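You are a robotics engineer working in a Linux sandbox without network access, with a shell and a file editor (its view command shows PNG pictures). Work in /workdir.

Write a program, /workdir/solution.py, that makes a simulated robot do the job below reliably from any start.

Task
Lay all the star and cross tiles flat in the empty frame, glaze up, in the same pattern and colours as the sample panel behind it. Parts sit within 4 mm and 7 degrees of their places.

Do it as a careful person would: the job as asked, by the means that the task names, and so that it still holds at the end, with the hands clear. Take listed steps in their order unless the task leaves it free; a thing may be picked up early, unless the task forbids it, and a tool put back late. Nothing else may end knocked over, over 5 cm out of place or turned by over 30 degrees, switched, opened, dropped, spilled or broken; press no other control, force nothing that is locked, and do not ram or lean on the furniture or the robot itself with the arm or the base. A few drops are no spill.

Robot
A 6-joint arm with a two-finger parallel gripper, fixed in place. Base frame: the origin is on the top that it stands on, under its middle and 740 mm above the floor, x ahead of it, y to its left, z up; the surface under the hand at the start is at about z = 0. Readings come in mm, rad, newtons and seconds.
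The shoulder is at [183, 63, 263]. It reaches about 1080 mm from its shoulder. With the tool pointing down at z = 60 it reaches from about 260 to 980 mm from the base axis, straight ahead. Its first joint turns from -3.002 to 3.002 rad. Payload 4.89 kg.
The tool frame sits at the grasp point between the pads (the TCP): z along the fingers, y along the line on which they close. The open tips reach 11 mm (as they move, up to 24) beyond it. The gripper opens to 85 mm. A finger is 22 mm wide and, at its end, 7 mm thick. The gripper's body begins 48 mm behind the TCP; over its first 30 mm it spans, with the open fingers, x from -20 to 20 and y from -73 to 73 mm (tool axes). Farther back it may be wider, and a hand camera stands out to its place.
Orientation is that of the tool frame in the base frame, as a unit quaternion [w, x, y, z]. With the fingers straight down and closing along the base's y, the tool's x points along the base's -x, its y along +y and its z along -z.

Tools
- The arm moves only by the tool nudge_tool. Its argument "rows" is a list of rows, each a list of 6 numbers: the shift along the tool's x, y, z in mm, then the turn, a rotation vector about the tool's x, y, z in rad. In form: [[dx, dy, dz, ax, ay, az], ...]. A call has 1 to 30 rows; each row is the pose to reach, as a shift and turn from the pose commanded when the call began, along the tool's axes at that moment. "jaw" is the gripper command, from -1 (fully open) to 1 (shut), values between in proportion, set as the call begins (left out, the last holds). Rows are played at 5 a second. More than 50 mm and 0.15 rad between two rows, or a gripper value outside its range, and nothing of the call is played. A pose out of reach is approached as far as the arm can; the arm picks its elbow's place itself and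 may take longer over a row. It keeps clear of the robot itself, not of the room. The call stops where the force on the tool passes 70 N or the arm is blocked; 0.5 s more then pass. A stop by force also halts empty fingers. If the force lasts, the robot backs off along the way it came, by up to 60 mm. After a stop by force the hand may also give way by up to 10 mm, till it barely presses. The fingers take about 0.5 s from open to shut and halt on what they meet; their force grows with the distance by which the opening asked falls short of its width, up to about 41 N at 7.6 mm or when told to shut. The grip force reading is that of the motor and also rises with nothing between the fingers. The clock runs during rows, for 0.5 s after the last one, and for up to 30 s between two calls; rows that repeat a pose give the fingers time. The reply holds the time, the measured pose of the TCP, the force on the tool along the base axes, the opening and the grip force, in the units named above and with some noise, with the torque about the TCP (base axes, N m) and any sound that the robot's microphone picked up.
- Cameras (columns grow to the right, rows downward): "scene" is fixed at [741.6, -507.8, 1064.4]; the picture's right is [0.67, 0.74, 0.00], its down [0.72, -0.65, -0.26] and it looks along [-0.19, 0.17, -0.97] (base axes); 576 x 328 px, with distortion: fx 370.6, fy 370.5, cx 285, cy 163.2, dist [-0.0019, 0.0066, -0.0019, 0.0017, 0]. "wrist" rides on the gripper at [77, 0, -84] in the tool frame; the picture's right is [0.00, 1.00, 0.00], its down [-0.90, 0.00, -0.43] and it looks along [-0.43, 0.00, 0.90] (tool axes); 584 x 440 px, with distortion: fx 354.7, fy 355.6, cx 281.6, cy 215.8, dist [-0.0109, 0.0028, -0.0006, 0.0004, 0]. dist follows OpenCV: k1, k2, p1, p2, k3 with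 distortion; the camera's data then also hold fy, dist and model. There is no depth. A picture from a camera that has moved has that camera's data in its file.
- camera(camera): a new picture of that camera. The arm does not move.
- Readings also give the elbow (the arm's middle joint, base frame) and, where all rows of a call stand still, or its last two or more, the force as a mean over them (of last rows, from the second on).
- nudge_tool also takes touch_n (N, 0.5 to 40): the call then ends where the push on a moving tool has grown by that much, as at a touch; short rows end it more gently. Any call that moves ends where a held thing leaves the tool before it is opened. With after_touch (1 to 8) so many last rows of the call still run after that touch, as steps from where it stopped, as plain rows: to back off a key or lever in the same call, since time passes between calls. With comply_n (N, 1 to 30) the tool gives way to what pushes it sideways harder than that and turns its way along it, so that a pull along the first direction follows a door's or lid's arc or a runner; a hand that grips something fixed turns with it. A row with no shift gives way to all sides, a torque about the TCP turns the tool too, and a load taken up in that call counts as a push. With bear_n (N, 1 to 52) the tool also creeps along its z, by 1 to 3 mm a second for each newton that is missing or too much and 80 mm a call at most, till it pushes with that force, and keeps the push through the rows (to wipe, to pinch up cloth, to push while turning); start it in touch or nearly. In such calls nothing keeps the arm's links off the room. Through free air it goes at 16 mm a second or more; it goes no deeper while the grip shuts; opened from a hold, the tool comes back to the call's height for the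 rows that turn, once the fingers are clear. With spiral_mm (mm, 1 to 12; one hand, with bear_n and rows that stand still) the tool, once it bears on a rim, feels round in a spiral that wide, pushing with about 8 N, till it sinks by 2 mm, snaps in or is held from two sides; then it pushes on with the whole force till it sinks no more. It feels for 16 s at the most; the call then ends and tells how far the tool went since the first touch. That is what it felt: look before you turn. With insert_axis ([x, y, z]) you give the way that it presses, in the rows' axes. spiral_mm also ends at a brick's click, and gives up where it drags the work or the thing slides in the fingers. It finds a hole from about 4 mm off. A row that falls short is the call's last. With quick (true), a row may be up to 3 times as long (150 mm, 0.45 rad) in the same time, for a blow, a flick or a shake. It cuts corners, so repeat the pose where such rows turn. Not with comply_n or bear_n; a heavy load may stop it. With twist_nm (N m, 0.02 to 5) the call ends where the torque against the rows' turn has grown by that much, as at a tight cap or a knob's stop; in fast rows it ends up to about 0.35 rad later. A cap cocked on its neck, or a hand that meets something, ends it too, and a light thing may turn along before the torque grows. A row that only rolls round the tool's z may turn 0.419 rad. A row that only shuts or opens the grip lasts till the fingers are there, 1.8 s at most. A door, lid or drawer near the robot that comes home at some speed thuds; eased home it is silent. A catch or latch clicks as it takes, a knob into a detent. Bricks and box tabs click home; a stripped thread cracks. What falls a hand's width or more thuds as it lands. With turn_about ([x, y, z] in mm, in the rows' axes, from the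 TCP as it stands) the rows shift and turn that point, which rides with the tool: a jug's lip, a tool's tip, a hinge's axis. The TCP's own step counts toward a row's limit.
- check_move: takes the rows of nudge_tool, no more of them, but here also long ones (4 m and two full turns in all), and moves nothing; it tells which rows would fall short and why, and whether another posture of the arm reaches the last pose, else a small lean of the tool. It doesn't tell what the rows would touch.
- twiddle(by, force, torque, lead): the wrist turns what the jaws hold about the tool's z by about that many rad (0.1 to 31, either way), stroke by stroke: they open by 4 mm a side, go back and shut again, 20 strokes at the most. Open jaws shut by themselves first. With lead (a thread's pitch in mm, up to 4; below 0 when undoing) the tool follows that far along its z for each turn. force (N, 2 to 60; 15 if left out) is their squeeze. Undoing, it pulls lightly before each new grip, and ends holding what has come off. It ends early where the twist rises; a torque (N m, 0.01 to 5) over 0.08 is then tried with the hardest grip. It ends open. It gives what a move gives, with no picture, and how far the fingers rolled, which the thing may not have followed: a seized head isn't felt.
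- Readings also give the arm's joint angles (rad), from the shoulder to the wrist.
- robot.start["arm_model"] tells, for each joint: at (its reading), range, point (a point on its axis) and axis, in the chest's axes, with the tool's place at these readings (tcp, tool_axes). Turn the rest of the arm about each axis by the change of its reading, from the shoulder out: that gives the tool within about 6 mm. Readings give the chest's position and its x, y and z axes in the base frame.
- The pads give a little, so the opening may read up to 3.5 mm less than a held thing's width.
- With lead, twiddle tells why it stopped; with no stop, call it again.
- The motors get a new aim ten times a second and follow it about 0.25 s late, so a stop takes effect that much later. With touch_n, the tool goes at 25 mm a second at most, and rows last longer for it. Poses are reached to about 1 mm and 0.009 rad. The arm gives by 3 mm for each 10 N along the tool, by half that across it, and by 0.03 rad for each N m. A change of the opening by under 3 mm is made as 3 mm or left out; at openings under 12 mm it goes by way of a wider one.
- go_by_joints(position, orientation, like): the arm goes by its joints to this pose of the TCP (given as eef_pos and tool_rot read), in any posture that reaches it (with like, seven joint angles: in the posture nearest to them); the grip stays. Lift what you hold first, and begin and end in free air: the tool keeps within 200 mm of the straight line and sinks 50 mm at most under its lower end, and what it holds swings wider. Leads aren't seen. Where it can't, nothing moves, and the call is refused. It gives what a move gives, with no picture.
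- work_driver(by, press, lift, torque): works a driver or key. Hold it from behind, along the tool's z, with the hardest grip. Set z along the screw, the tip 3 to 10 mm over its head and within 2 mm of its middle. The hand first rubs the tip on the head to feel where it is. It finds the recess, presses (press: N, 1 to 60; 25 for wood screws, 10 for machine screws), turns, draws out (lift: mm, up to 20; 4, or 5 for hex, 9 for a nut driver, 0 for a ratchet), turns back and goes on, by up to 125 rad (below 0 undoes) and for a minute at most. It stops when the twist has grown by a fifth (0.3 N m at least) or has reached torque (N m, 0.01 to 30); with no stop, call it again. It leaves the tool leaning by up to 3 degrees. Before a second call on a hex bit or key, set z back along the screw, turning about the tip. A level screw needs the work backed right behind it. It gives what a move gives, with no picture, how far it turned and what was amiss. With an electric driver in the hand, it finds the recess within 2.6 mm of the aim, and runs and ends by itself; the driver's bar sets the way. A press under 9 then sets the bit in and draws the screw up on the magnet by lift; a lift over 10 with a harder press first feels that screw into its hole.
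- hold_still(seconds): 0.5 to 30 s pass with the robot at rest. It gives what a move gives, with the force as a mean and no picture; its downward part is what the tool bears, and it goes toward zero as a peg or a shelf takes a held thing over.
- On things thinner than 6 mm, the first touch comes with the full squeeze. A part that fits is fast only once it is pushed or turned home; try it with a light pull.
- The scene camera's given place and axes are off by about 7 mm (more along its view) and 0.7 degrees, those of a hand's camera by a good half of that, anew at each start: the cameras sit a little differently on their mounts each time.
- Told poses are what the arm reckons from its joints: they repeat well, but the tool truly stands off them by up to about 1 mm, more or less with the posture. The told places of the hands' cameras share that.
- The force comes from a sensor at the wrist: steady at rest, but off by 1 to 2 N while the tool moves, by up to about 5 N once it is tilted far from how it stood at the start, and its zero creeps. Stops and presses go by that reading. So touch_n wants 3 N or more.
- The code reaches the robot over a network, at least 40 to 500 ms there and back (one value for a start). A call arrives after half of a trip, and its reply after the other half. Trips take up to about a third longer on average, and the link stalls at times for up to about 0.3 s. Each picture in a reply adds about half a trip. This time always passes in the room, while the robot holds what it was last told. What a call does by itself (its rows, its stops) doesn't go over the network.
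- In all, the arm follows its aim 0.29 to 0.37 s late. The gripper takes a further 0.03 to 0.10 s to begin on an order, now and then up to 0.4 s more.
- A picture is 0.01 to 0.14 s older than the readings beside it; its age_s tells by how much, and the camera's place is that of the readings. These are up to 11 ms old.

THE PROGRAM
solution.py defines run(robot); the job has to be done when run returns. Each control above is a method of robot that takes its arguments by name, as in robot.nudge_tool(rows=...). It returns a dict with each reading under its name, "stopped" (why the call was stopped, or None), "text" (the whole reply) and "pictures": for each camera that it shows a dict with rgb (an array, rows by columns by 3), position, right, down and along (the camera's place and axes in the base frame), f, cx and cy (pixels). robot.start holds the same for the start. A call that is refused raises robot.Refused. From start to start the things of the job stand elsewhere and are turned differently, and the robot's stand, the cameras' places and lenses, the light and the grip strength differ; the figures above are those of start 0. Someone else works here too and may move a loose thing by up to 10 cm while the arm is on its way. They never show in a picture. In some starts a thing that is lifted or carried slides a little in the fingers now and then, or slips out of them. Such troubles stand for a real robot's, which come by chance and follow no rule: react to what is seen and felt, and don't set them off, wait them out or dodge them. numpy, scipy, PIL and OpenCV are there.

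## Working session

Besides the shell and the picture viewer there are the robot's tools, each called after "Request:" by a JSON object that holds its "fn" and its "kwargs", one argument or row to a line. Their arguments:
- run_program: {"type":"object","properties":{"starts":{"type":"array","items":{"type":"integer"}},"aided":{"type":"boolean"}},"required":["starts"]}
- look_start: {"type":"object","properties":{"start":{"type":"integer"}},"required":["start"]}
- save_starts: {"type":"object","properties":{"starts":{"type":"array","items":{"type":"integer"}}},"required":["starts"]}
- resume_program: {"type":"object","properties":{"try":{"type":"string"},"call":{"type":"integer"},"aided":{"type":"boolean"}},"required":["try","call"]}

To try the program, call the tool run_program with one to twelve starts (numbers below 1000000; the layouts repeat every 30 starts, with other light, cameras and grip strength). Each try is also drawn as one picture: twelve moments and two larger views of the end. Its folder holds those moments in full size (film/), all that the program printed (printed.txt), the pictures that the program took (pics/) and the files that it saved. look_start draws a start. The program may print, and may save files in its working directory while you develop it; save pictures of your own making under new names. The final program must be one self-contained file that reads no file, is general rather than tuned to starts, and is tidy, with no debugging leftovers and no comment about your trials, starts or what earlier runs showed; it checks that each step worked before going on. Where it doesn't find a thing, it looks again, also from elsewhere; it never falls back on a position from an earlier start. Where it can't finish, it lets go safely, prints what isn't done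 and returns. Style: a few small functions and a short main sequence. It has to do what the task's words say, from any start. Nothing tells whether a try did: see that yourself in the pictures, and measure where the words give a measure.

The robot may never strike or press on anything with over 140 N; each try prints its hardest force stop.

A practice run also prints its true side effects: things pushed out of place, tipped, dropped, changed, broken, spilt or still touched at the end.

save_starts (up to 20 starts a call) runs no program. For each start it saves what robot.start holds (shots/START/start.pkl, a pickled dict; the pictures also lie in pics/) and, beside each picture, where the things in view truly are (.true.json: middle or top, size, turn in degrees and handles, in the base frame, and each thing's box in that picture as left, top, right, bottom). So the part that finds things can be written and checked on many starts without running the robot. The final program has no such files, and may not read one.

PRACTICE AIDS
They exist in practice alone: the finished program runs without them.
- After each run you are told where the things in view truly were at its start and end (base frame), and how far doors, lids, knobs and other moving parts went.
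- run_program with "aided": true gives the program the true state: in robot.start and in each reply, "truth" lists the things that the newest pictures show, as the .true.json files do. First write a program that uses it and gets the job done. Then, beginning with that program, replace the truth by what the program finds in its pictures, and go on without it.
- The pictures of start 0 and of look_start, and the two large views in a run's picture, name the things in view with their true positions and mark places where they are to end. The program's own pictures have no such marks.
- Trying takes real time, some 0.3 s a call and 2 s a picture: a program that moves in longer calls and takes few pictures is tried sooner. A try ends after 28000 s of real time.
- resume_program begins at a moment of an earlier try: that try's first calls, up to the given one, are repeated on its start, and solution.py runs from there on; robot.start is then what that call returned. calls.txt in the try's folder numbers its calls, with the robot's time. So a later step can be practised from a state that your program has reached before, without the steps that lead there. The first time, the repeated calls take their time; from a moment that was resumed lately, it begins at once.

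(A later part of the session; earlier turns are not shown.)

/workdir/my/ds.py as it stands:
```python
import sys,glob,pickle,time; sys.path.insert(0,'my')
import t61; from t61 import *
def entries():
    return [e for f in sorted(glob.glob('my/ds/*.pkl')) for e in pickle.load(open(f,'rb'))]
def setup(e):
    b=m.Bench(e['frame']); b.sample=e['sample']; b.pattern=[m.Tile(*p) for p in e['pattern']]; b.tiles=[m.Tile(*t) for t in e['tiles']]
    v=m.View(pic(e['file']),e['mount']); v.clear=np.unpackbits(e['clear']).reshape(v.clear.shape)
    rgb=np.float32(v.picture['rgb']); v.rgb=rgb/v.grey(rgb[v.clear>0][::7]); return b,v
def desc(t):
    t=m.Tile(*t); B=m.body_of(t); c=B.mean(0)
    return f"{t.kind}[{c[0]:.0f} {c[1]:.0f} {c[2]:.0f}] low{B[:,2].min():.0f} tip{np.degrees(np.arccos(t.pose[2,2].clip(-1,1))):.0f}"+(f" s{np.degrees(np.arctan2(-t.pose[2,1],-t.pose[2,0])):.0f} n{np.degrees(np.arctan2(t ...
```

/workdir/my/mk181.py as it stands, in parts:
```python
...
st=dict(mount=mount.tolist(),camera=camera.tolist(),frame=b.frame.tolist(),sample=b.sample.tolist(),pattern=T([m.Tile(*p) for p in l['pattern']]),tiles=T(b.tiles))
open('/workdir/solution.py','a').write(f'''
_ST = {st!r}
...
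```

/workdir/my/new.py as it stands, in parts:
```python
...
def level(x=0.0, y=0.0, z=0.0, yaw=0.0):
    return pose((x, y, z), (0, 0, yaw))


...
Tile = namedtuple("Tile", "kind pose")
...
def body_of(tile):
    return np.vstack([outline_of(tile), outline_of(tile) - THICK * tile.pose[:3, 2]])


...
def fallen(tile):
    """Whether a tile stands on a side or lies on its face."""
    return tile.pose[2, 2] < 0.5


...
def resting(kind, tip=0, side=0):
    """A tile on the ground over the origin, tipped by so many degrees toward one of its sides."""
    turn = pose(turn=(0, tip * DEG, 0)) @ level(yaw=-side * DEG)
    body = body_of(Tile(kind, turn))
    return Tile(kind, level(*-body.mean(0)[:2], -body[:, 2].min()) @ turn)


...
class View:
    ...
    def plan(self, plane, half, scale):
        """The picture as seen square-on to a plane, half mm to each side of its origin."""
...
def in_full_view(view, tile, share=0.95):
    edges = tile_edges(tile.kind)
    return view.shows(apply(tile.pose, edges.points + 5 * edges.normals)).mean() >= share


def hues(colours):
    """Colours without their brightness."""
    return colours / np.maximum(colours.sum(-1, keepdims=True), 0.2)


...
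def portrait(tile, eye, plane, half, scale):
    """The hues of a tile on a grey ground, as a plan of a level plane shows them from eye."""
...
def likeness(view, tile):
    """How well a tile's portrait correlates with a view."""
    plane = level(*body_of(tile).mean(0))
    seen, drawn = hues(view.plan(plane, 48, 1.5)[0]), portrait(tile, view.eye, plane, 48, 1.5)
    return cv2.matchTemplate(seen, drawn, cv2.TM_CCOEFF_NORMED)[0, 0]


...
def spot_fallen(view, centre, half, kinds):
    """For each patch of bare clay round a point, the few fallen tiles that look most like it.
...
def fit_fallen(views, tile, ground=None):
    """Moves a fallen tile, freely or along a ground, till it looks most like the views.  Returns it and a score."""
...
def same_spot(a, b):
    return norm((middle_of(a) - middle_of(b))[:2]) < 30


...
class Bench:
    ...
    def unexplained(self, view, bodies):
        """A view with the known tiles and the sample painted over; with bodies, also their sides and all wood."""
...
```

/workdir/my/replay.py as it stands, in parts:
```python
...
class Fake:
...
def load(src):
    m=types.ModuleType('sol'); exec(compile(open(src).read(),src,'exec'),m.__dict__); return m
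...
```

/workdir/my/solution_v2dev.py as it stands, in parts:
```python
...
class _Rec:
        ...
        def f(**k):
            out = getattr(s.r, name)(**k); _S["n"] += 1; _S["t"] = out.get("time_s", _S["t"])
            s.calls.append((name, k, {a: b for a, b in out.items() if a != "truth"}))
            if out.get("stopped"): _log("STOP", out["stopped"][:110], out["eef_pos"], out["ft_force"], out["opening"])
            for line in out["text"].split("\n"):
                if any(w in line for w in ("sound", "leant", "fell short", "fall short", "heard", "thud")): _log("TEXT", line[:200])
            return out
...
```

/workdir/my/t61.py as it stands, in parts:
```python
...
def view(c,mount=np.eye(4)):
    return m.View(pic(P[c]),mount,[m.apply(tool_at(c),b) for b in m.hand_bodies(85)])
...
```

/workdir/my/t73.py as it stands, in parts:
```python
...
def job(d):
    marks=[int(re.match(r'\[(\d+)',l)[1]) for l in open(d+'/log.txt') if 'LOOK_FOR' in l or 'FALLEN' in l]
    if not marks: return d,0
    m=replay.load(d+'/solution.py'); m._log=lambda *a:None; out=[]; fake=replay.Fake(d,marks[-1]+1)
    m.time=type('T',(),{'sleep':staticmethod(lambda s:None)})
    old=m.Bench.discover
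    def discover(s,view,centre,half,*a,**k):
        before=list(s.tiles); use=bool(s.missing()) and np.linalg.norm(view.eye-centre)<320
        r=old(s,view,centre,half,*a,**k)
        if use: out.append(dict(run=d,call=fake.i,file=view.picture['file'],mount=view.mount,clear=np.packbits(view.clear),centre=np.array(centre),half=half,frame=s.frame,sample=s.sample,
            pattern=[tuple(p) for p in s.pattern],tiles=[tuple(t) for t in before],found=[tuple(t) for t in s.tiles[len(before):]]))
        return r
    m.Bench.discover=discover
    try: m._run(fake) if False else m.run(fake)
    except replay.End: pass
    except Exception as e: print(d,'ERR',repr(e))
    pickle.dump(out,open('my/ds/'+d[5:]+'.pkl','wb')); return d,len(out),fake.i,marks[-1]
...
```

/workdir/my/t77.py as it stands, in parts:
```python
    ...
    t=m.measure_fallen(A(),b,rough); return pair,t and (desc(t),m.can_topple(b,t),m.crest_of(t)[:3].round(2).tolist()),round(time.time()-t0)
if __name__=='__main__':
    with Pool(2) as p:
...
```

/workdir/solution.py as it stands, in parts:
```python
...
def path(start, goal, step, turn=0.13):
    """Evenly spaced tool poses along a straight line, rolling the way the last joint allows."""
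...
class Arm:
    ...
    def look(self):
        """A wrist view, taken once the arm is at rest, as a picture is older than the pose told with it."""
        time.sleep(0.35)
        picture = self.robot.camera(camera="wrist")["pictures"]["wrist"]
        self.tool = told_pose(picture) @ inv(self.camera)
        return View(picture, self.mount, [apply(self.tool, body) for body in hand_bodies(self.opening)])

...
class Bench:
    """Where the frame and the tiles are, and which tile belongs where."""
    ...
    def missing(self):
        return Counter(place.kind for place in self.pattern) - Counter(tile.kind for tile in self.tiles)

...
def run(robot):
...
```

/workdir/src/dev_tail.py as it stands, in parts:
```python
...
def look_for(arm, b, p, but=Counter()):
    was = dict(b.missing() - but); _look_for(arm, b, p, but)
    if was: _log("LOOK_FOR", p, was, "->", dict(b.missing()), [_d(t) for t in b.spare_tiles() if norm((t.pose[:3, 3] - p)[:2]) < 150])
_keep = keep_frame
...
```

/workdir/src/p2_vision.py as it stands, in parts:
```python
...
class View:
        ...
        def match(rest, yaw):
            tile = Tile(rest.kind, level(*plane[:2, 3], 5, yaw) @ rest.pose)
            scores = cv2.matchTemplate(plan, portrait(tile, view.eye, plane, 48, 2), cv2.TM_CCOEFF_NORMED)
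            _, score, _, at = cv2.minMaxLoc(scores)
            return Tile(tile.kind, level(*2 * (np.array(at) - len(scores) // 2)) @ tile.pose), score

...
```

View /workdir/my/sheet.png

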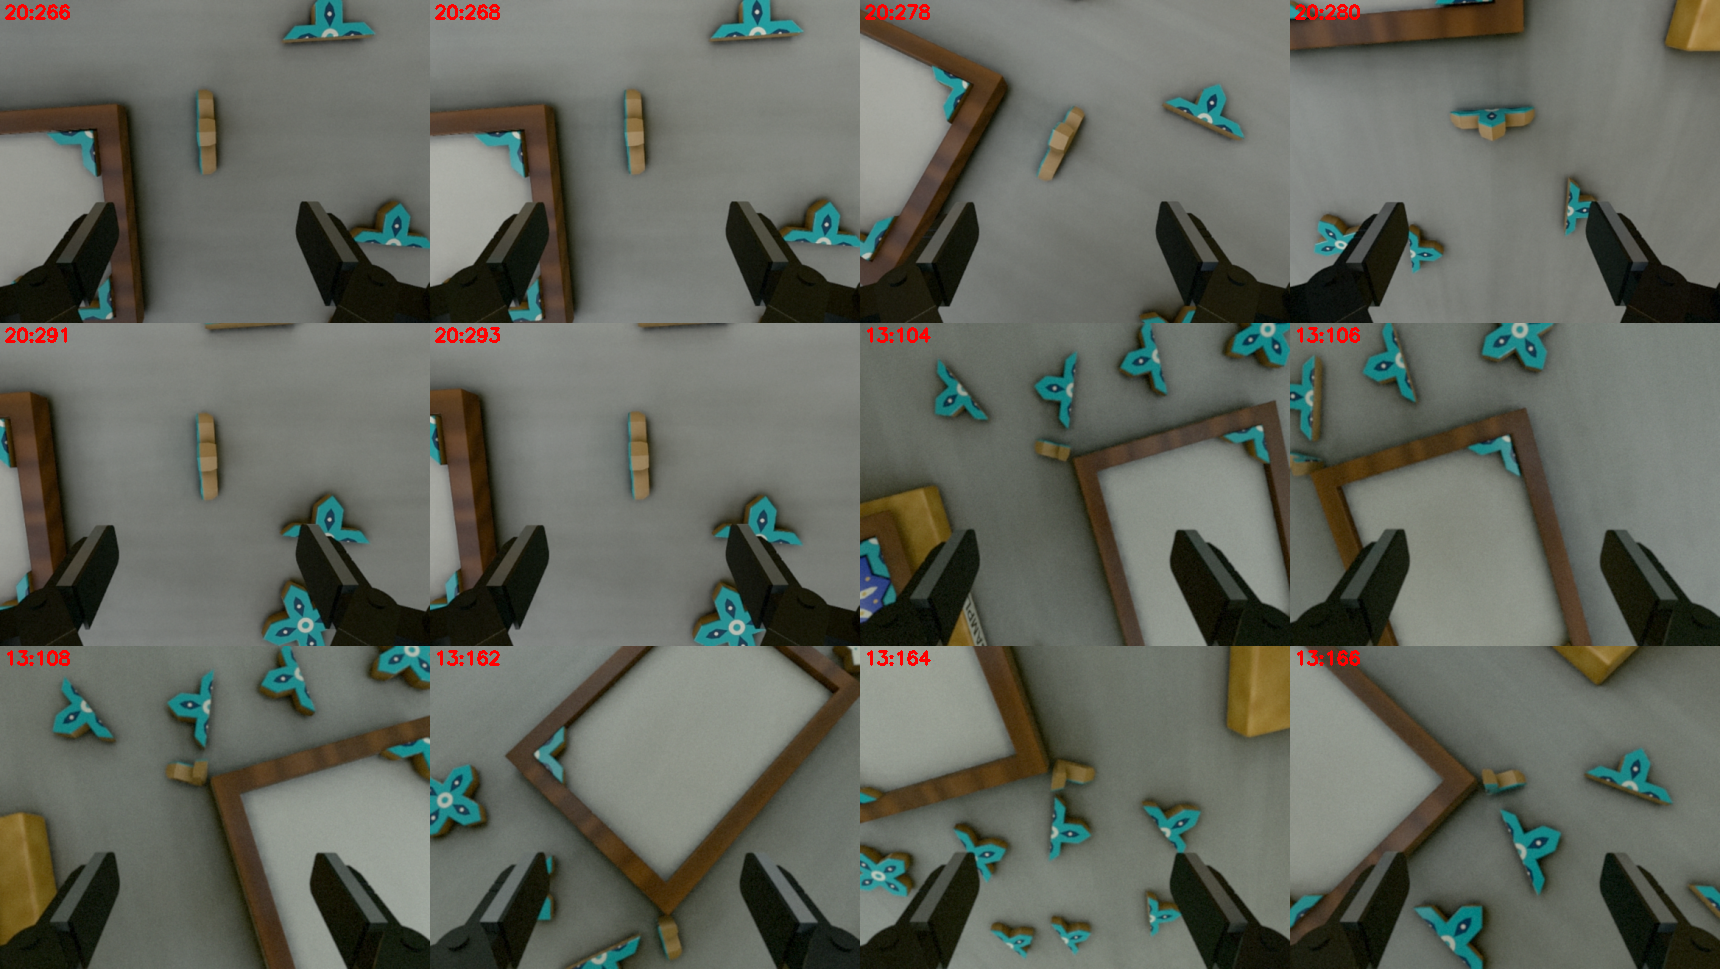

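```bash
cd /workdir && cat > my/t78.py <<'E'
"""Collects close searches and two-view measurements from recorded stress runs."""
import sys,glob,re,pickle,os,numpy as np,time
sys.path.insert(0,'my'); import replay
from multiprocessing import Pool
def job(d):
    marks=[int(re.match(r'\[(\d+)',l)[1]) for l in open(d+'/log.txt') if 'LOOK_FOR' in l or 'FALLEN' in l]
    if not marks: return d,0
    m=replay.load(d+'/solution.py'); m._log=lambda *a:None; out=[]; two=[]; fake=replay.Fake(d,marks[-1]+1)
    m.time=type('T',(),{'sleep':staticmethod(lambda s:None)})
    def entry(s,view): return dict(run=d,call=fake.i,file=view.picture['file'],mount=view.mount,clear=np.packbits(view.clear),frame=s.frame,sample=s.sample,pattern=[tuple(p) for p in s.pattern],tiles=[tuple(t) for t in s.tiles])
    old=m.Bench.discover
    def discover(s,view,centre,half,*a,**k):
        n=len(s.tiles); e=entry(s,view) if s.missing() and np.linalg.norm(view.eye-centre)<320 else None
        r=old(s,view,centre,half,*a,**k)
        if e: out.append(dict(e,centre=np.array(centre),half=half,found=[tuple(t) for t in s.tiles[n:]]))
        return r
    m.Bench.discover=discover
    mf=m.measure_fallen
    def measure(arm,bench,tile):
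        vs=[]; look=arm.look
        def l(): v=look(); vs.append(entry(bench,v)); return v
        arm.look=l; r=mf(arm,bench,tile); del arm.look
        two.append(dict(views=vs,tile=tuple(tile),result=r and tuple(r))); return r
    m.measure_fallen=measure
    try: m.run(fake)
    except replay.End: pass
    except Exception as e: print(d,'ERR',repr(e))
    pickle.dump(out,open('my/ds/'+d[5:]+'.pkl','wb')); pickle.dump(two,open('my/ds2/'+d[5:]+'.pkl','wb')); return d,len(out),len(two),fake.i,marks[-1]
if __name__=='__main__':
    with Pool(2) as p:
        for r in p.imap_unordered(job,sys.argv[1:]): print(r,flush=True)
E
mkdir -p my/ds2; OMP_NUM_THREADS=1 OPENBLAS_NUM_THREADS=1 nohup python3 my/t78.py runs/043_start20 runs/043_start13 runs/043_start1 runs/043_start2 runs/043_start5 runs/043_start27 > my/t78.out 2>&1 &
for s in 1 2 5 27; do echo "== $s"; grep  "DROP\|FALLEN\|LOOK_FOR\|FAILED\|NEIGH\|SLID\|STOP\|survey\|REFOUND" runs/043_start$s/log.txt | sed -E "s/'[a-z]+@\[[^]]*\] y[-0-9.]* s0.0',? ?/F /g" | cut -c1-190; done
```

```text
== 1
[23 47s] survey 18 {}
[30 64s] DROP 1 corner@[ 574.3 -298.6   66.3] y83.3 s30.5
[34 69s] LOOK_FOR [ 569.3 -285.4  135.3] {'corner': 1} -> {} [F 'corner@@[ 609.4 -277.6   13.1] low4.6 tip175 down-138 n11']
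[42 84s] FALLEN corner@@[ 609.6 -278.    13.1] low4.6 tip175 down-138 n11 -> corner@@[ 607.7 -278.5   23. ] low16.0 tip180 down-0 n-126
[56 142s] FALLEN corner@@[ 469.2 -325.3   15. ] low1.1 tip90 down180 n45 -> corner@@[ 469.6 -325.3   13.8] low0.0 tip90 down180 n45
[64 181s] LOOK_FOR [ 452.9 -328.7  106.1] {'corner': 1} -> {} [F F ]
[72 200s] DROP 0 corner@[ 472.1 -225.4   86.5] y13.8 s50.1
[76 205s] LOOK_FOR [ 471.3 -194.5  118.9] {'corner': 1} -> {} [F F 'corner@@[ 528.1 -195.7   15.1] low8.7 tip90 down45 n59']
[84 219s] FALLEN corner@@[ 527.7 -195.2   15.1] low8.7 tip90 down45 n59 -> corner@@[ 526.7 -195.7   22.4] low16.0 tip90 down45 n58
[93 265s] LOOK_FOR [ 519.3 -207.2  112.1] {'corner': 1} -> {} [F F ]
[130 328s] DROP 3 corner@[ 698.9 -194.1   62.4] y-76.3 s52.4
[134 334s] LOOK_FOR [ 699.4 -200.4  133.3] {'corner': 1} -> {} [F F F F 'corner@@[ 673.2 -211.6   15.4] low8.0 tip179 down138 n-64']
[142 349s] FALLEN corner@@[ 673.3 -212.2   15.4] low8.0 tip179 down138 n-64 -> corner@@[ 673.5 -212.2   23. ] low16.0 tip180 down-0 n74
[156 402s] FALLEN corner@@[ 512.1 -367.5   14.9] low1.0 tip90 down-90 n165 -> corner@@[ 511.7 -366.8   13.9] low0.0 tip90 down-90 n166
[164 441s] LOOK_FOR [ 528.5 -361.5  106.9] {'corner': 1} -> {} [F F ]
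[254 588s] DROP 4 edge@[ 535.1 -279.6   88.1] y-140.1 s58.6
[258 592s] LOOK_FOR [ 551.6 -298.6  114.9] {'edge': 1} -> {} [F ]
[315 686s] DROP 7 edge@[ 709.4 -205.6   85.8] y2.5 s41.1
[319 691s] LOOK_FOR [ 708.1 -177.8  121.7] {'edge': 1} -> {} ['edge@@[ 730.8 -256.3   22.8] low8.2 tip90 down-90 n-49']
[327 704s] FALLEN edge@@[ 730.8 -256.3   22.8] low8.2 tip90 down-90 n-49 -> edge@@[ 731.5 -259.1   14.5] low0.0 tip90 down-90 n-49
[340 759s] FALLEN edge@@[ 807.4 -238.1   15.6] low0.9 tip90 down-90 n-44 -> edge@@[ 807.5 -238.1   14.6] low-0.0 tip90 down-90 n-45
[349 805s] LOOK_FOR [ 798.  -228.3  107.7] {'edge': 1} -> {} [F F F ]
[410 911s] DROP 6 edge@[ 445.8 -127.9   93.4] y160.0 s52.7
[414 917s] LOOK_FOR [ 435.6 -153.5  123.2] {'edge': 1} -> {} [F F 'corner@[ 428.1 -160.    51.8] y-43.1 s27.0', 'edge@[395.4 -59.5  26.6] y-82.5 s2.2']
[550 1136s] DROP 15 blue@[ 509.9 -223.5   92. ] y-54.5 s51.3
[554 1142s] LOOK_FOR [ 506.  -218.7  137.4] {'blue': 1} -> {} ['blue@[ 525.9 -279.7   39.5] y6.9 s14.9']
== 2
[19 41s] survey 18 {}
[41 80s] DROP 3 corner@[ 198.7 -511.6   91.7] y-76.5 s30.0
[45 84s] LOOK_FOR [ 229.  -509.8  134.7] {'corner': 1} -> {} ['corner@@[ 263.2 -552.7   15.8] low7.1 tip170 down36 n-39']
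[53 95s] FALLEN corner@@[ 262.9 -552.9   15.8] low7.1 tip170 down36 n-39 -> corner@@[ 262.7 -552.1   24.7] low16.0 tip170 down36 n-40
[59 133s] STOP stopped in row 3: the held thing left the tool; the commanded pose is now the measured one [270.8, -530.3, 137.8] [-0.2, -0.6, 0.1] 0.0
[63 138s] LOOK_FOR [ 270.7 -530.   187.7] {'corner': 1} -> {} ['corner@@[ 268.8 -563.6   20.4] low12.4 tip177 down84 n-68']
[67 151s] FALLEN corner@@[ 268.8 -563.6   20.4] low12.4 tip177 down84 n-68 -> corner@@[ 268.4 -564.2   23. ] low16.0 tip180 down-0 n15
[74 197s] STOP stopped in row 19: the force on the tool changed by as much as was asked; the commanded pose now lies on the r [430.9, -601.9, 36.2] [-2.5, -2.6, -4.1] 9.5
[81 206s] FALLEN corner@@[ 435.3 -578.6   17.9] low4.0 tip91 down-90 n56 -> corner@@[ 436.3 -578.9   14. ] low0.0 tip91 down-90 n55
[89 248s] LOOK_FOR [ 435.9 -595.3  106.9] {'corner': 1} -> {} [F F F ]
[162 378s] DROP 9 edge@[ 311.6 -418.    82.4] y176.0 s32.2
[166 382s] LOOK_FOR [ 309.9 -446.5  122. ] {'edge': 1} -> {} [F 'edge@@[ 320.7 -376.3   15.8] low6.4 tip170 down-90 n99']
[174 398s] FALLEN edge@@[ 320.7 -376.3   15.8] low6.4 tip170 down-90 n99 -> edge@@[ 322.2 -372.7    7. ] low0.0 tip180 down-0 n9
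[187 449s] FALLEN edge@@[  91.8 -763.6    8.3] low1.3 tip180 down120 n-154 -> edge@@[  93.1 -764.2    7.1] low-0.0 tip180 down120 n-154
[201 501s] FALLEN edge@@[  92.7 -732.7   16.4] low1.7 tip90 down-90 n26 -> edge@@[  93.  -733.3   14.5] low0.0 tip90 down-90 n27
[209 544s] LOOK_FOR [  82.6 -743.4  107.5] {'edge': 1} -> {} [F F ]
[253 624s] DROP 8 edge@[ 348.3 -585.    64.4] y-165.2 s54.8
[257 630s] LOOK_FOR [ 348.5 -587.   132.2] {'edge': 1} -> {} ['edge@@[ 319.5 -595.1   36. ] low2.8 tip89 down-56 n108']
[265 644s] FALLEN edge@@[ 319.1 -594.9   36. ] low2.8 tip89 down-56 n108 -> edge@@[ 333.9 -590.7   36. ] low15.2 tip91 down-80 n107
[278 699s] FALLEN edge@@[ 332.  -750.8   21.3] low0.6 tip90 down-80 n116 -> edge@@[ 328.6 -751.9   14.5] low0.0 tip90 down-90 n116
[287 746s] LOOK_FOR [ 334.5 -763.9  108.5] {'edge': 1} -> {} [F F F ]
[377 908s] DROP 7 edge@[ 180.9 -677.4   67.5] y-41.7 s45.3
[381 914s] LOOK_FOR [ 184.3 -672.2  137.1] {'edge': 1} -> {} ['edge@@[ 164.  -703.    16.8] low8.2 tip176 down-71 n-144']
[389 928s] FALLEN edge@@[ 164.  -703.    16.8] low8.2 tip176 down-71 n-144 -> edge@@[ 162.5 -704.     7. ] low-0.0 tip180 down-0 n144
[403 986s] FALLEN edge@@[ 122.5 -735.5   16.1] low1.6 tip90 down-90 n26 -> edge@@[ 122.7 -735.9   14.5] low0.0 tip90 down-90 n26
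[411 1030s] LOOK_FOR [ 110.1 -742.2  108.1] {'edge': 1} -> {} [F ]
[443 1097s] DROP 6 edge@[ 347.7 -669.3   65.9] y132.2 s33.1
[447 1101s] LOOK_FOR [ 338.2 -677.7  131.5] {'edge': 1} -> {} [F ]
[574 1305s] DROP 15 blue@[ 364.9 -665.6   81.3] y-122.0 s34.8
[578 1310s] LOOK_FOR [ 368.7 -667.8  127.6] {'blue': 1} -> {} ['blue@[ 364.  -664.5   39.5] y16.0 s13.0']
[606 1352s] STOP stopped in row 4: the held thing left the tool; the commanded pose is now the measured one [390.5, -275.4, 61.4] [1.3, -0.2, 0.9] 63.2
[607 1353s]   LAY FAILED 13 63.2
[609 1355s] LOOK_FOR [ 390.6 -275.4   61.4] {'yellow': 1} -> {} [F ]
[620 1376s] STOP stopped in row 5: the held thing left the tool; the commanded pose is now the measured one [372.2, -308.6, 62.0] [1.6, 0.0, 0.7] 63.2
[621 1377s]   LAY FAILED 13 63.2
[623 1379s] LOOK_FOR [ 372.2 -308.7   62. ] {'yellow': 1} -> {} [F ]
== 5
[18 35s] survey 18 {}
[90 163s] DROP 3 corner@[211.4 762.   59. ] y-174.7 s55.1
[94 169s] LOOK_FOR [211.8 756.5 130.2] {'corner': 1} -> {} [F F F ]
[310 552s] STOP stopped in row 8: the force on the tool changed by as much as was asked; the commanded pose now lies on the ro [252.4, 635.6, 54.1] [-0.1, 0.3, 0.2] 0.0
[313 557s]   SLID edge@[266.3 649.6  30. ] y134.1 s0.0
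[315 559s] LOOK_FOR [254.6 637.2 101.4] {'edge': 1} -> {} []
== 27
[20 44s] survey 18 {}
[27 60s]   grasp FAILED [511.7 380.6  82.1]
[37 96s] DROP 0 corner@[682.8 171.2  93.5] y-137.6 s53.6
[41 102s] LOOK_FOR [698.  146.  124.6] {'corner': 1} -> {} [F F ]
[203 417s] DROP 7 edge@@[389.  189.1  70.7] low46.9 tip64 down90 n-44
[207 423s] LOOK_FOR [406.3 171.7 112.5] {'edge': 1} -> {} [F F F ]
[217 443s] STOP stopped in row 9: the force on the tool changed by as much as was asked; the commanded pose now lies on the ro [387.9, 211.3, 37.9] [-0.5, 0.6, 0.7] 0.0
[220 449s]   SLID edge@[370.4 221.5  14. ] y-121.4 s0.0
[222 451s] LOOK_FOR [372.  215.4  85.8] {'edge': 1} -> {} [F F F ]
[329 659s] DROP 16 yellow@@[411.6 163.7  85.3] low48.3 tip60 down45 n-56
[333 666s] LOOK_FOR [419.3 152.3 133.5] {'yellow': 1} -> {} ['yellow@[375.2 192.7  29.1] y23.3 s24.8']
[419 823s] DROP 13 yellow@[426.4 146.2  74.8] y-72.5 s35.6
[423 828s] LOOK_FOR [430.  148.3 121.2] {'yellow': 1} -> {} ['yellow@[413.6 121.2  32. ] y19.8 s33.4']
```

```bash
cd /workdir && for i in $(seq 56); do [ -f my/ds/043_start13.pkl ] && break; sleep 10; done; cat my/t78.out
cat > my/t79.py <<'E'
import sys; sys.path.insert(0,'my')
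from ds import *
E=pickle.load(open('my/ds/043_start13.pkl','rb')); two=pickle.load(open('my/ds2/043_start13.pkl','rb'))
true=m.Tile('corner',m.level(214.5,751,0,np.radians(16))@m.resting('corner',90,-90).pose); ims=[]
ent=[e for e in E if e['call'] in (104,108,110,162)]+two[0]['views']
for e in ent:
    b,v=setup(e); bare=b.unexplained(v,True); t,s=m.fit_fallen([bare],true,0); plane=m.level(*m.body_of(t).mean(0))
    print(e['call'],desc(t),round(s,2))
    raw=v.plan(plane,48,1.5)[0]; seen=bare.plan(plane,48,1.5)[0]; drawn=m.portrait(t,v.eye,plane,48,1.5)
    ims.append(np.vstack([cv2.resize(np.uint8(np.clip(x,0,255))[:,:,::-1],(260,260),interpolation=cv2.INTER_NEAREST) for x in (raw*140,m.hues(seen)*400,drawn*400)]))
cv2.imwrite('my/o.png',np.hstack(ims))
E
OMP_NUM_THREADS=1 python3 my/t79.py my/new.py
```

```text
('runs/043_start13', 27, 1, 399, 398)
104 corner[216 750 14] low-0 tip90 s-90 n16 0.71
108 corner[216 751 14] low-0 tip90 s-90 n15 0.71
110 corner[216 750 14] low-0 tip90 s-90 n18 0.68
162 corner[216 750 14] low-0 tip90 s-90 n17 0.74
164 corner[216 751 14] low-0 tip90 s-90 n15 0.63
166 corner[216 751 14] low-0 tip90 s-90 n16 0.64
```

View /workdir/my/o.png

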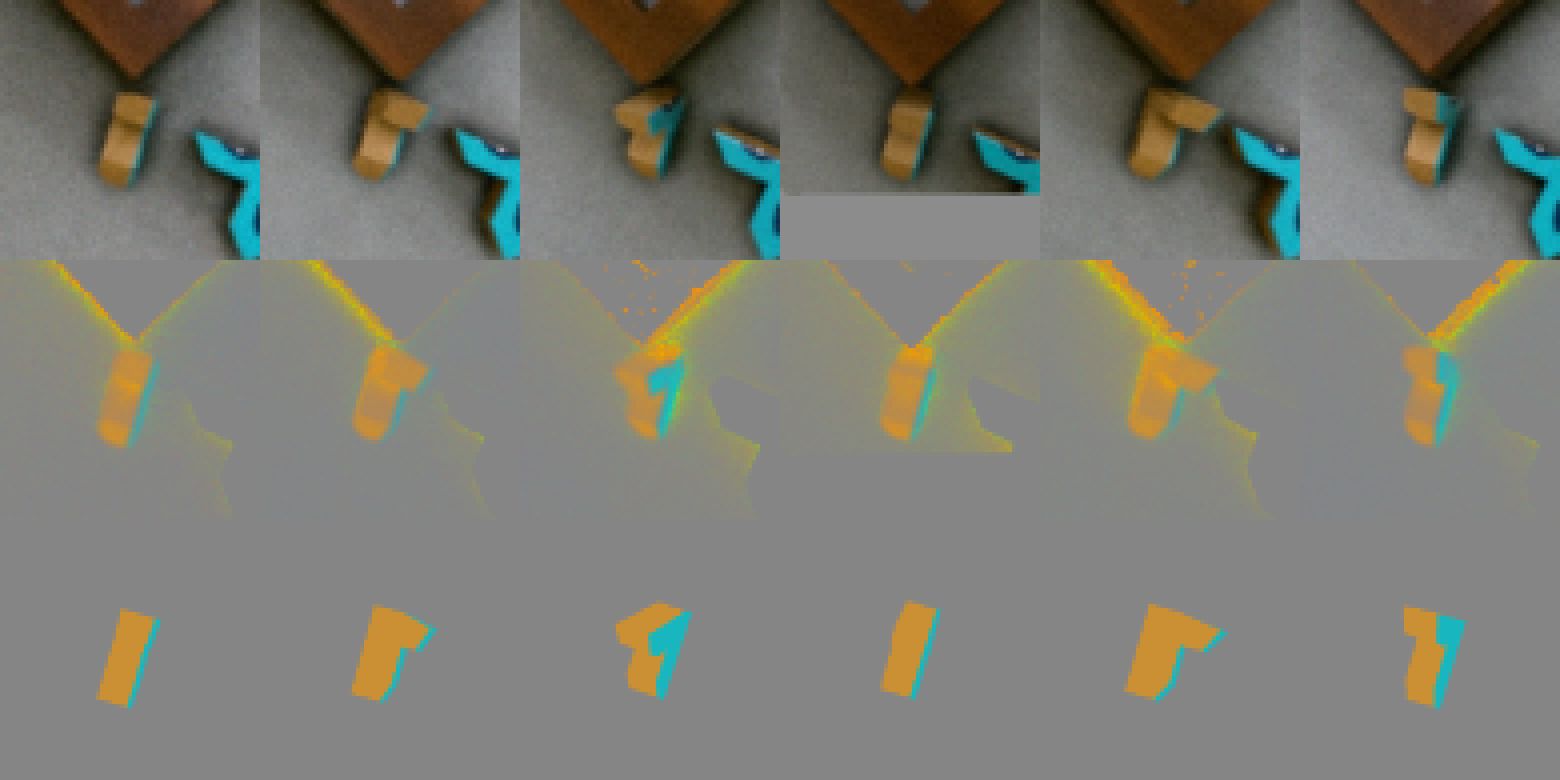

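```bash
cd /workdir && for i in $(seq 57); do [ $(wc -l < my/t78.out) -ge 6 ] && break; sleep 10; done; cat my/t78.out
```

```text
('runs/043_start13', 27, 1, 399, 398)
('runs/043_start1', 12, 7, 555, 554)
('runs/043_start20', 19, 19, 663, 662)
('runs/043_start5', 2, 0, 316, 315)
('runs/043_start27', 6, 0, 424, 423)
```

```bash
cd /workdir && for i in $(seq 40); do [ $(wc -l < my/t78.out) -ge 6 ] && break; sleep 10; done; tail -1 my/t78.out
cat > my/t80.py <<'E'
import sys; sys.path.insert(0,'my')
from ds import *
from multiprocessing import Pool
def job(e):
    b,v=setup(e); bare=b.unexplained(v,True); out=[]
    for R in m.spot_fallen(bare,e['centre'],e['half'],list(b.missing())):
        F=[m.fit_fallen([bare],t) for t in R[:4]]; t,s=max(F,key=lambda f:f[1])
        out.append((float(m.likeness(bare,R[0])),s+.05,tuple(t),m.in_full_view(v,t)))
    return out
if __name__=='__main__':
    E=entries()[186:]
    with Pool(2) as p: R=p.map(job,E,1)
    pickle.dump(pickle.load(open('my/t75.pkl','rb'))[:186]+R,open('my/t80.pkl','wb'))
E
time OMP_NUM_THREADS=1 OPENBLAS_NUM_THREADS=1 python3 my/t80.py my/new.py
```

```text
('runs/043_start2', 13, 10, 624, 623)
real	2m6.525s
user	4m5.674s
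sys	0m0.808s
```

```bash
cd /workdir && cat > my/t81.py <<'E'
import sys; sys.path.insert(0,'my')
from ds import *
E=entries(); R=pickle.load(open('my/t80.pkl','rb'))
def label(e,t):
    c=m.body_of(t).mean(0)[:2]
    for run,xy in (('022_start38',(557,243)),('022_start45',(231,676)),('027_start45',(231,676)),('043_start13',(215,751))):
        if run in e['run'] and m.norm(c-xy)<20 and t.kind=='corner': return 'T'
    near=[(abs(o['call']-e['call']),m.Tile(*f)) for o in E if o['run']==e['run'] and -1<=o['call']-e['call']<70 for f in o['found'] if m.same_spot(m.Tile(*f),t)]
    if not near: return 'N'
    f=min(near,key=lambda n:n[0])[1]
    return 'T' if m.fallen(f) and t.kind!='yellow' else 'G'
def like(view,tile,k,border):
    H=(lambda c:c/np.maximum(c.sum(-1,keepdims=True),.2)) if k==0 else (lambda c:(c+k)/(c.sum(-1,keepdims=True)+3*k))
    plane=m.level(*m.body_of(tile).mean(0)); old=m.hues; m.hues=H
    seen,drawn=H(view.plan(plane,48,1.5)[0]),m.portrait(tile,view.eye,plane,48,1.5); m.hues=old
    mask=np.ones(seen.shape[:2],bool)
    if border: mask=cv2.distanceTransform(np.uint8(np.ptp(drawn,axis=2)<.02),cv2.DIST_L2,3)<border/1.5
    a,b=seen[mask],drawn[mask]; a=a-a.mean(0); b=b-b.mean(0); return (a*b).sum()/np.sqrt((a*a).sum()*(b*b).sum()+1e-12)
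V=[(0,0),(.08,0),(.2,0),(.5,0),(0,14),(.08,14),(.2,14),(.5,14),(.2,20),(.2,9)]
rows=[]
for i,(e,out) in enumerate(zip(E,R)):
    if not out: continue
    b,v=setup(e); bare=b.unexplained(v,True)
    for a,s,t,full in out:
        t=m.Tile(*t)
        if m.fallen(t): rows.append((label(e,t),i,e['run'][5:],e['call'],desc(t),full,[like(bare,t,*x) for x in V]))
pickle.dump(rows,open('my/t81.pkl','wb'))
for j,x in enumerate(V):
    T=np.sort([r[-1][j] for r in rows if r[0]=='T' and r[5]]); N=np.sort([r[-1][j] for r in rows if r[0]=='N' and r[5]])[::-1]
    print(x,len(T),len(N),'T pct',np.round(100*np.percentile(T,[5,10,20,35,50])),'N top',np.round(100*N[:10]),'T<N[4]',(T<N[4]).sum())
for r in sorted([r for r in rows if r[0]=='N' and r[5]],key=lambda r:-r[-1][6])[:14]: print(r[1:5],np.round(100*np.array(r[-1])))
E
OMP_NUM_THREADS=1 python3 my/t81.py my/new.py
```

```text
(0, 0) 81 40 T pct [59. 63. 68. 76. 82.] N top [92. 89. 74. 72. 71. 69. 69. 69. 68. 68.] T<N[4] 20
(0.08, 0) 81 40 T pct [59. 67. 73. 82. 86.] N top [92. 91. 73. 70. 70. 69. 68. 68. 67. 67.] T<N[4] 9
(0.2, 0) 81 40 T pct [56. 68. 76. 83. 86.] N top [92. 91. 72. 69. 67. 67. 67. 66. 66. 66.] T<N[4] 7
(0.5, 0) 81 40 T pct [53. 68. 78. 83. 85.] N top [92. 90. 68. 66. 66. 64. 64. 64. 64. 63.] T<N[4] 6
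(0, 14) 81 40 T pct [70. 74. 77. 81. 86.] N top [91. 89. 78. 72. 71. 71. 71. 68. 67. 67.] T<N[4] 6
(0.08, 14) 81 40 T pct [71. 75. 83. 86. 88.] N top [91. 91. 80. 71. 71. 70. 69. 68. 67. 66.] T<N[4] 4
(0.2, 14) 81 40 T pct [72. 74. 85. 86. 89.] N top [92. 91. 81. 69. 69. 68. 67. 67. 66. 65.] T<N[4] 2
(0.5, 14) 81 40 T pct [70. 74. 82. 85. 89.] N top [92. 90. 82. 68. 66. 66. 65. 64. 64. 64.] T<N[4] 1
(0.2, 20) 81 40 T pct [72. 74. 83. 85. 87.] N top [92. 91. 81. 70. 70. 66. 66. 65. 65. 65.] T<N[4] 4
(0.2, 9) 81 40 T pct [72. 75. 84. 86. 89.] N top [92. 91. 81. 69. 68. 68. 68. 68. 68. 64.] T<N[4] 2
(247, '043_start20', 388, 'edge[342 -798 21] low4 tip91 s-93 n91') [89. 91. 92. 92. 89. 91. 92. 92. 92. 92.]
(248, '043_start20', 418, 'edge[336 -800 26] low6 tip90 s-98 n92') [92. 92. 91. 90. 91. 91. 91. 90. 91. 91.]
(257, '043_start27', 29, 'corner[642 387 -32] low-52 tip61 s164 n178') [58. 59. 60. 62. 78. 80. 81. 82. 81. 81.]
(140, '026_start49', 3, 'edge[290 -627 7] low-16 tip78 s114 n88') [74. 73. 72. 68. 71. 71. 69. 66. 70. 68.]
(53, '022_start33', 30, 'corner[659 318 -40] low-59 tip74 s171 n-83') [72. 70. 67. 62. 72. 71. 69. 66. 70. 68.]
(156, '028_start69', 104, 'edge[261 686 15] low-8 tip69 s-77 n-135') [69. 69. 67. 64. 71. 70. 68. 64. 66. 68.]
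(150, '028_start64', 150, 'edge[699 114 24] low7 tip89 s136 n165') [68. 66. 63. 59. 71. 69. 67. 64. 66. 69.]
(227, '043_start2', 89, 'corner[372 -645 20] low0 tip77 s-152 n176') [67. 67. 66. 63. 68. 68. 67. 65. 65. 68.]
(202, '043_start13', 112, 'corner[112 631 35] low16 tip77 s-107 n-43') [59. 60. 59. 58. 67. 67. 66. 64. 64. 68.]
(158, '028_start69', 240, 'edge[240 716 32] low7 tip74 s88 n-135') [68. 67. 65. 62. 67. 66. 65. 62. 64. 64.]
(128, '022_start49', 131, 'cross[194 -635 39] low0 tip73 s9 n90') [69. 68. 67. 64. 66. 65. 64. 62. 65. 62.]
(140, '026_start49', 3, 'edge[254 -627 8] low-12 tip75 s-83 n89') [63. 61. 57. 50. 66. 65. 64. 61. 65. 64.]
(156, '028_start69', 104, 'edge[311 645 30] low6 tip74 s98 n-135') [68. 67. 66. 63. 66. 65. 64. 61. 64. 63.]
(10, '021_start31', 259, 'edge[566 -35 14] low3 tip167') [68. 67. 66. 64. 65. 65. 64. 62. 65. 60.]
```

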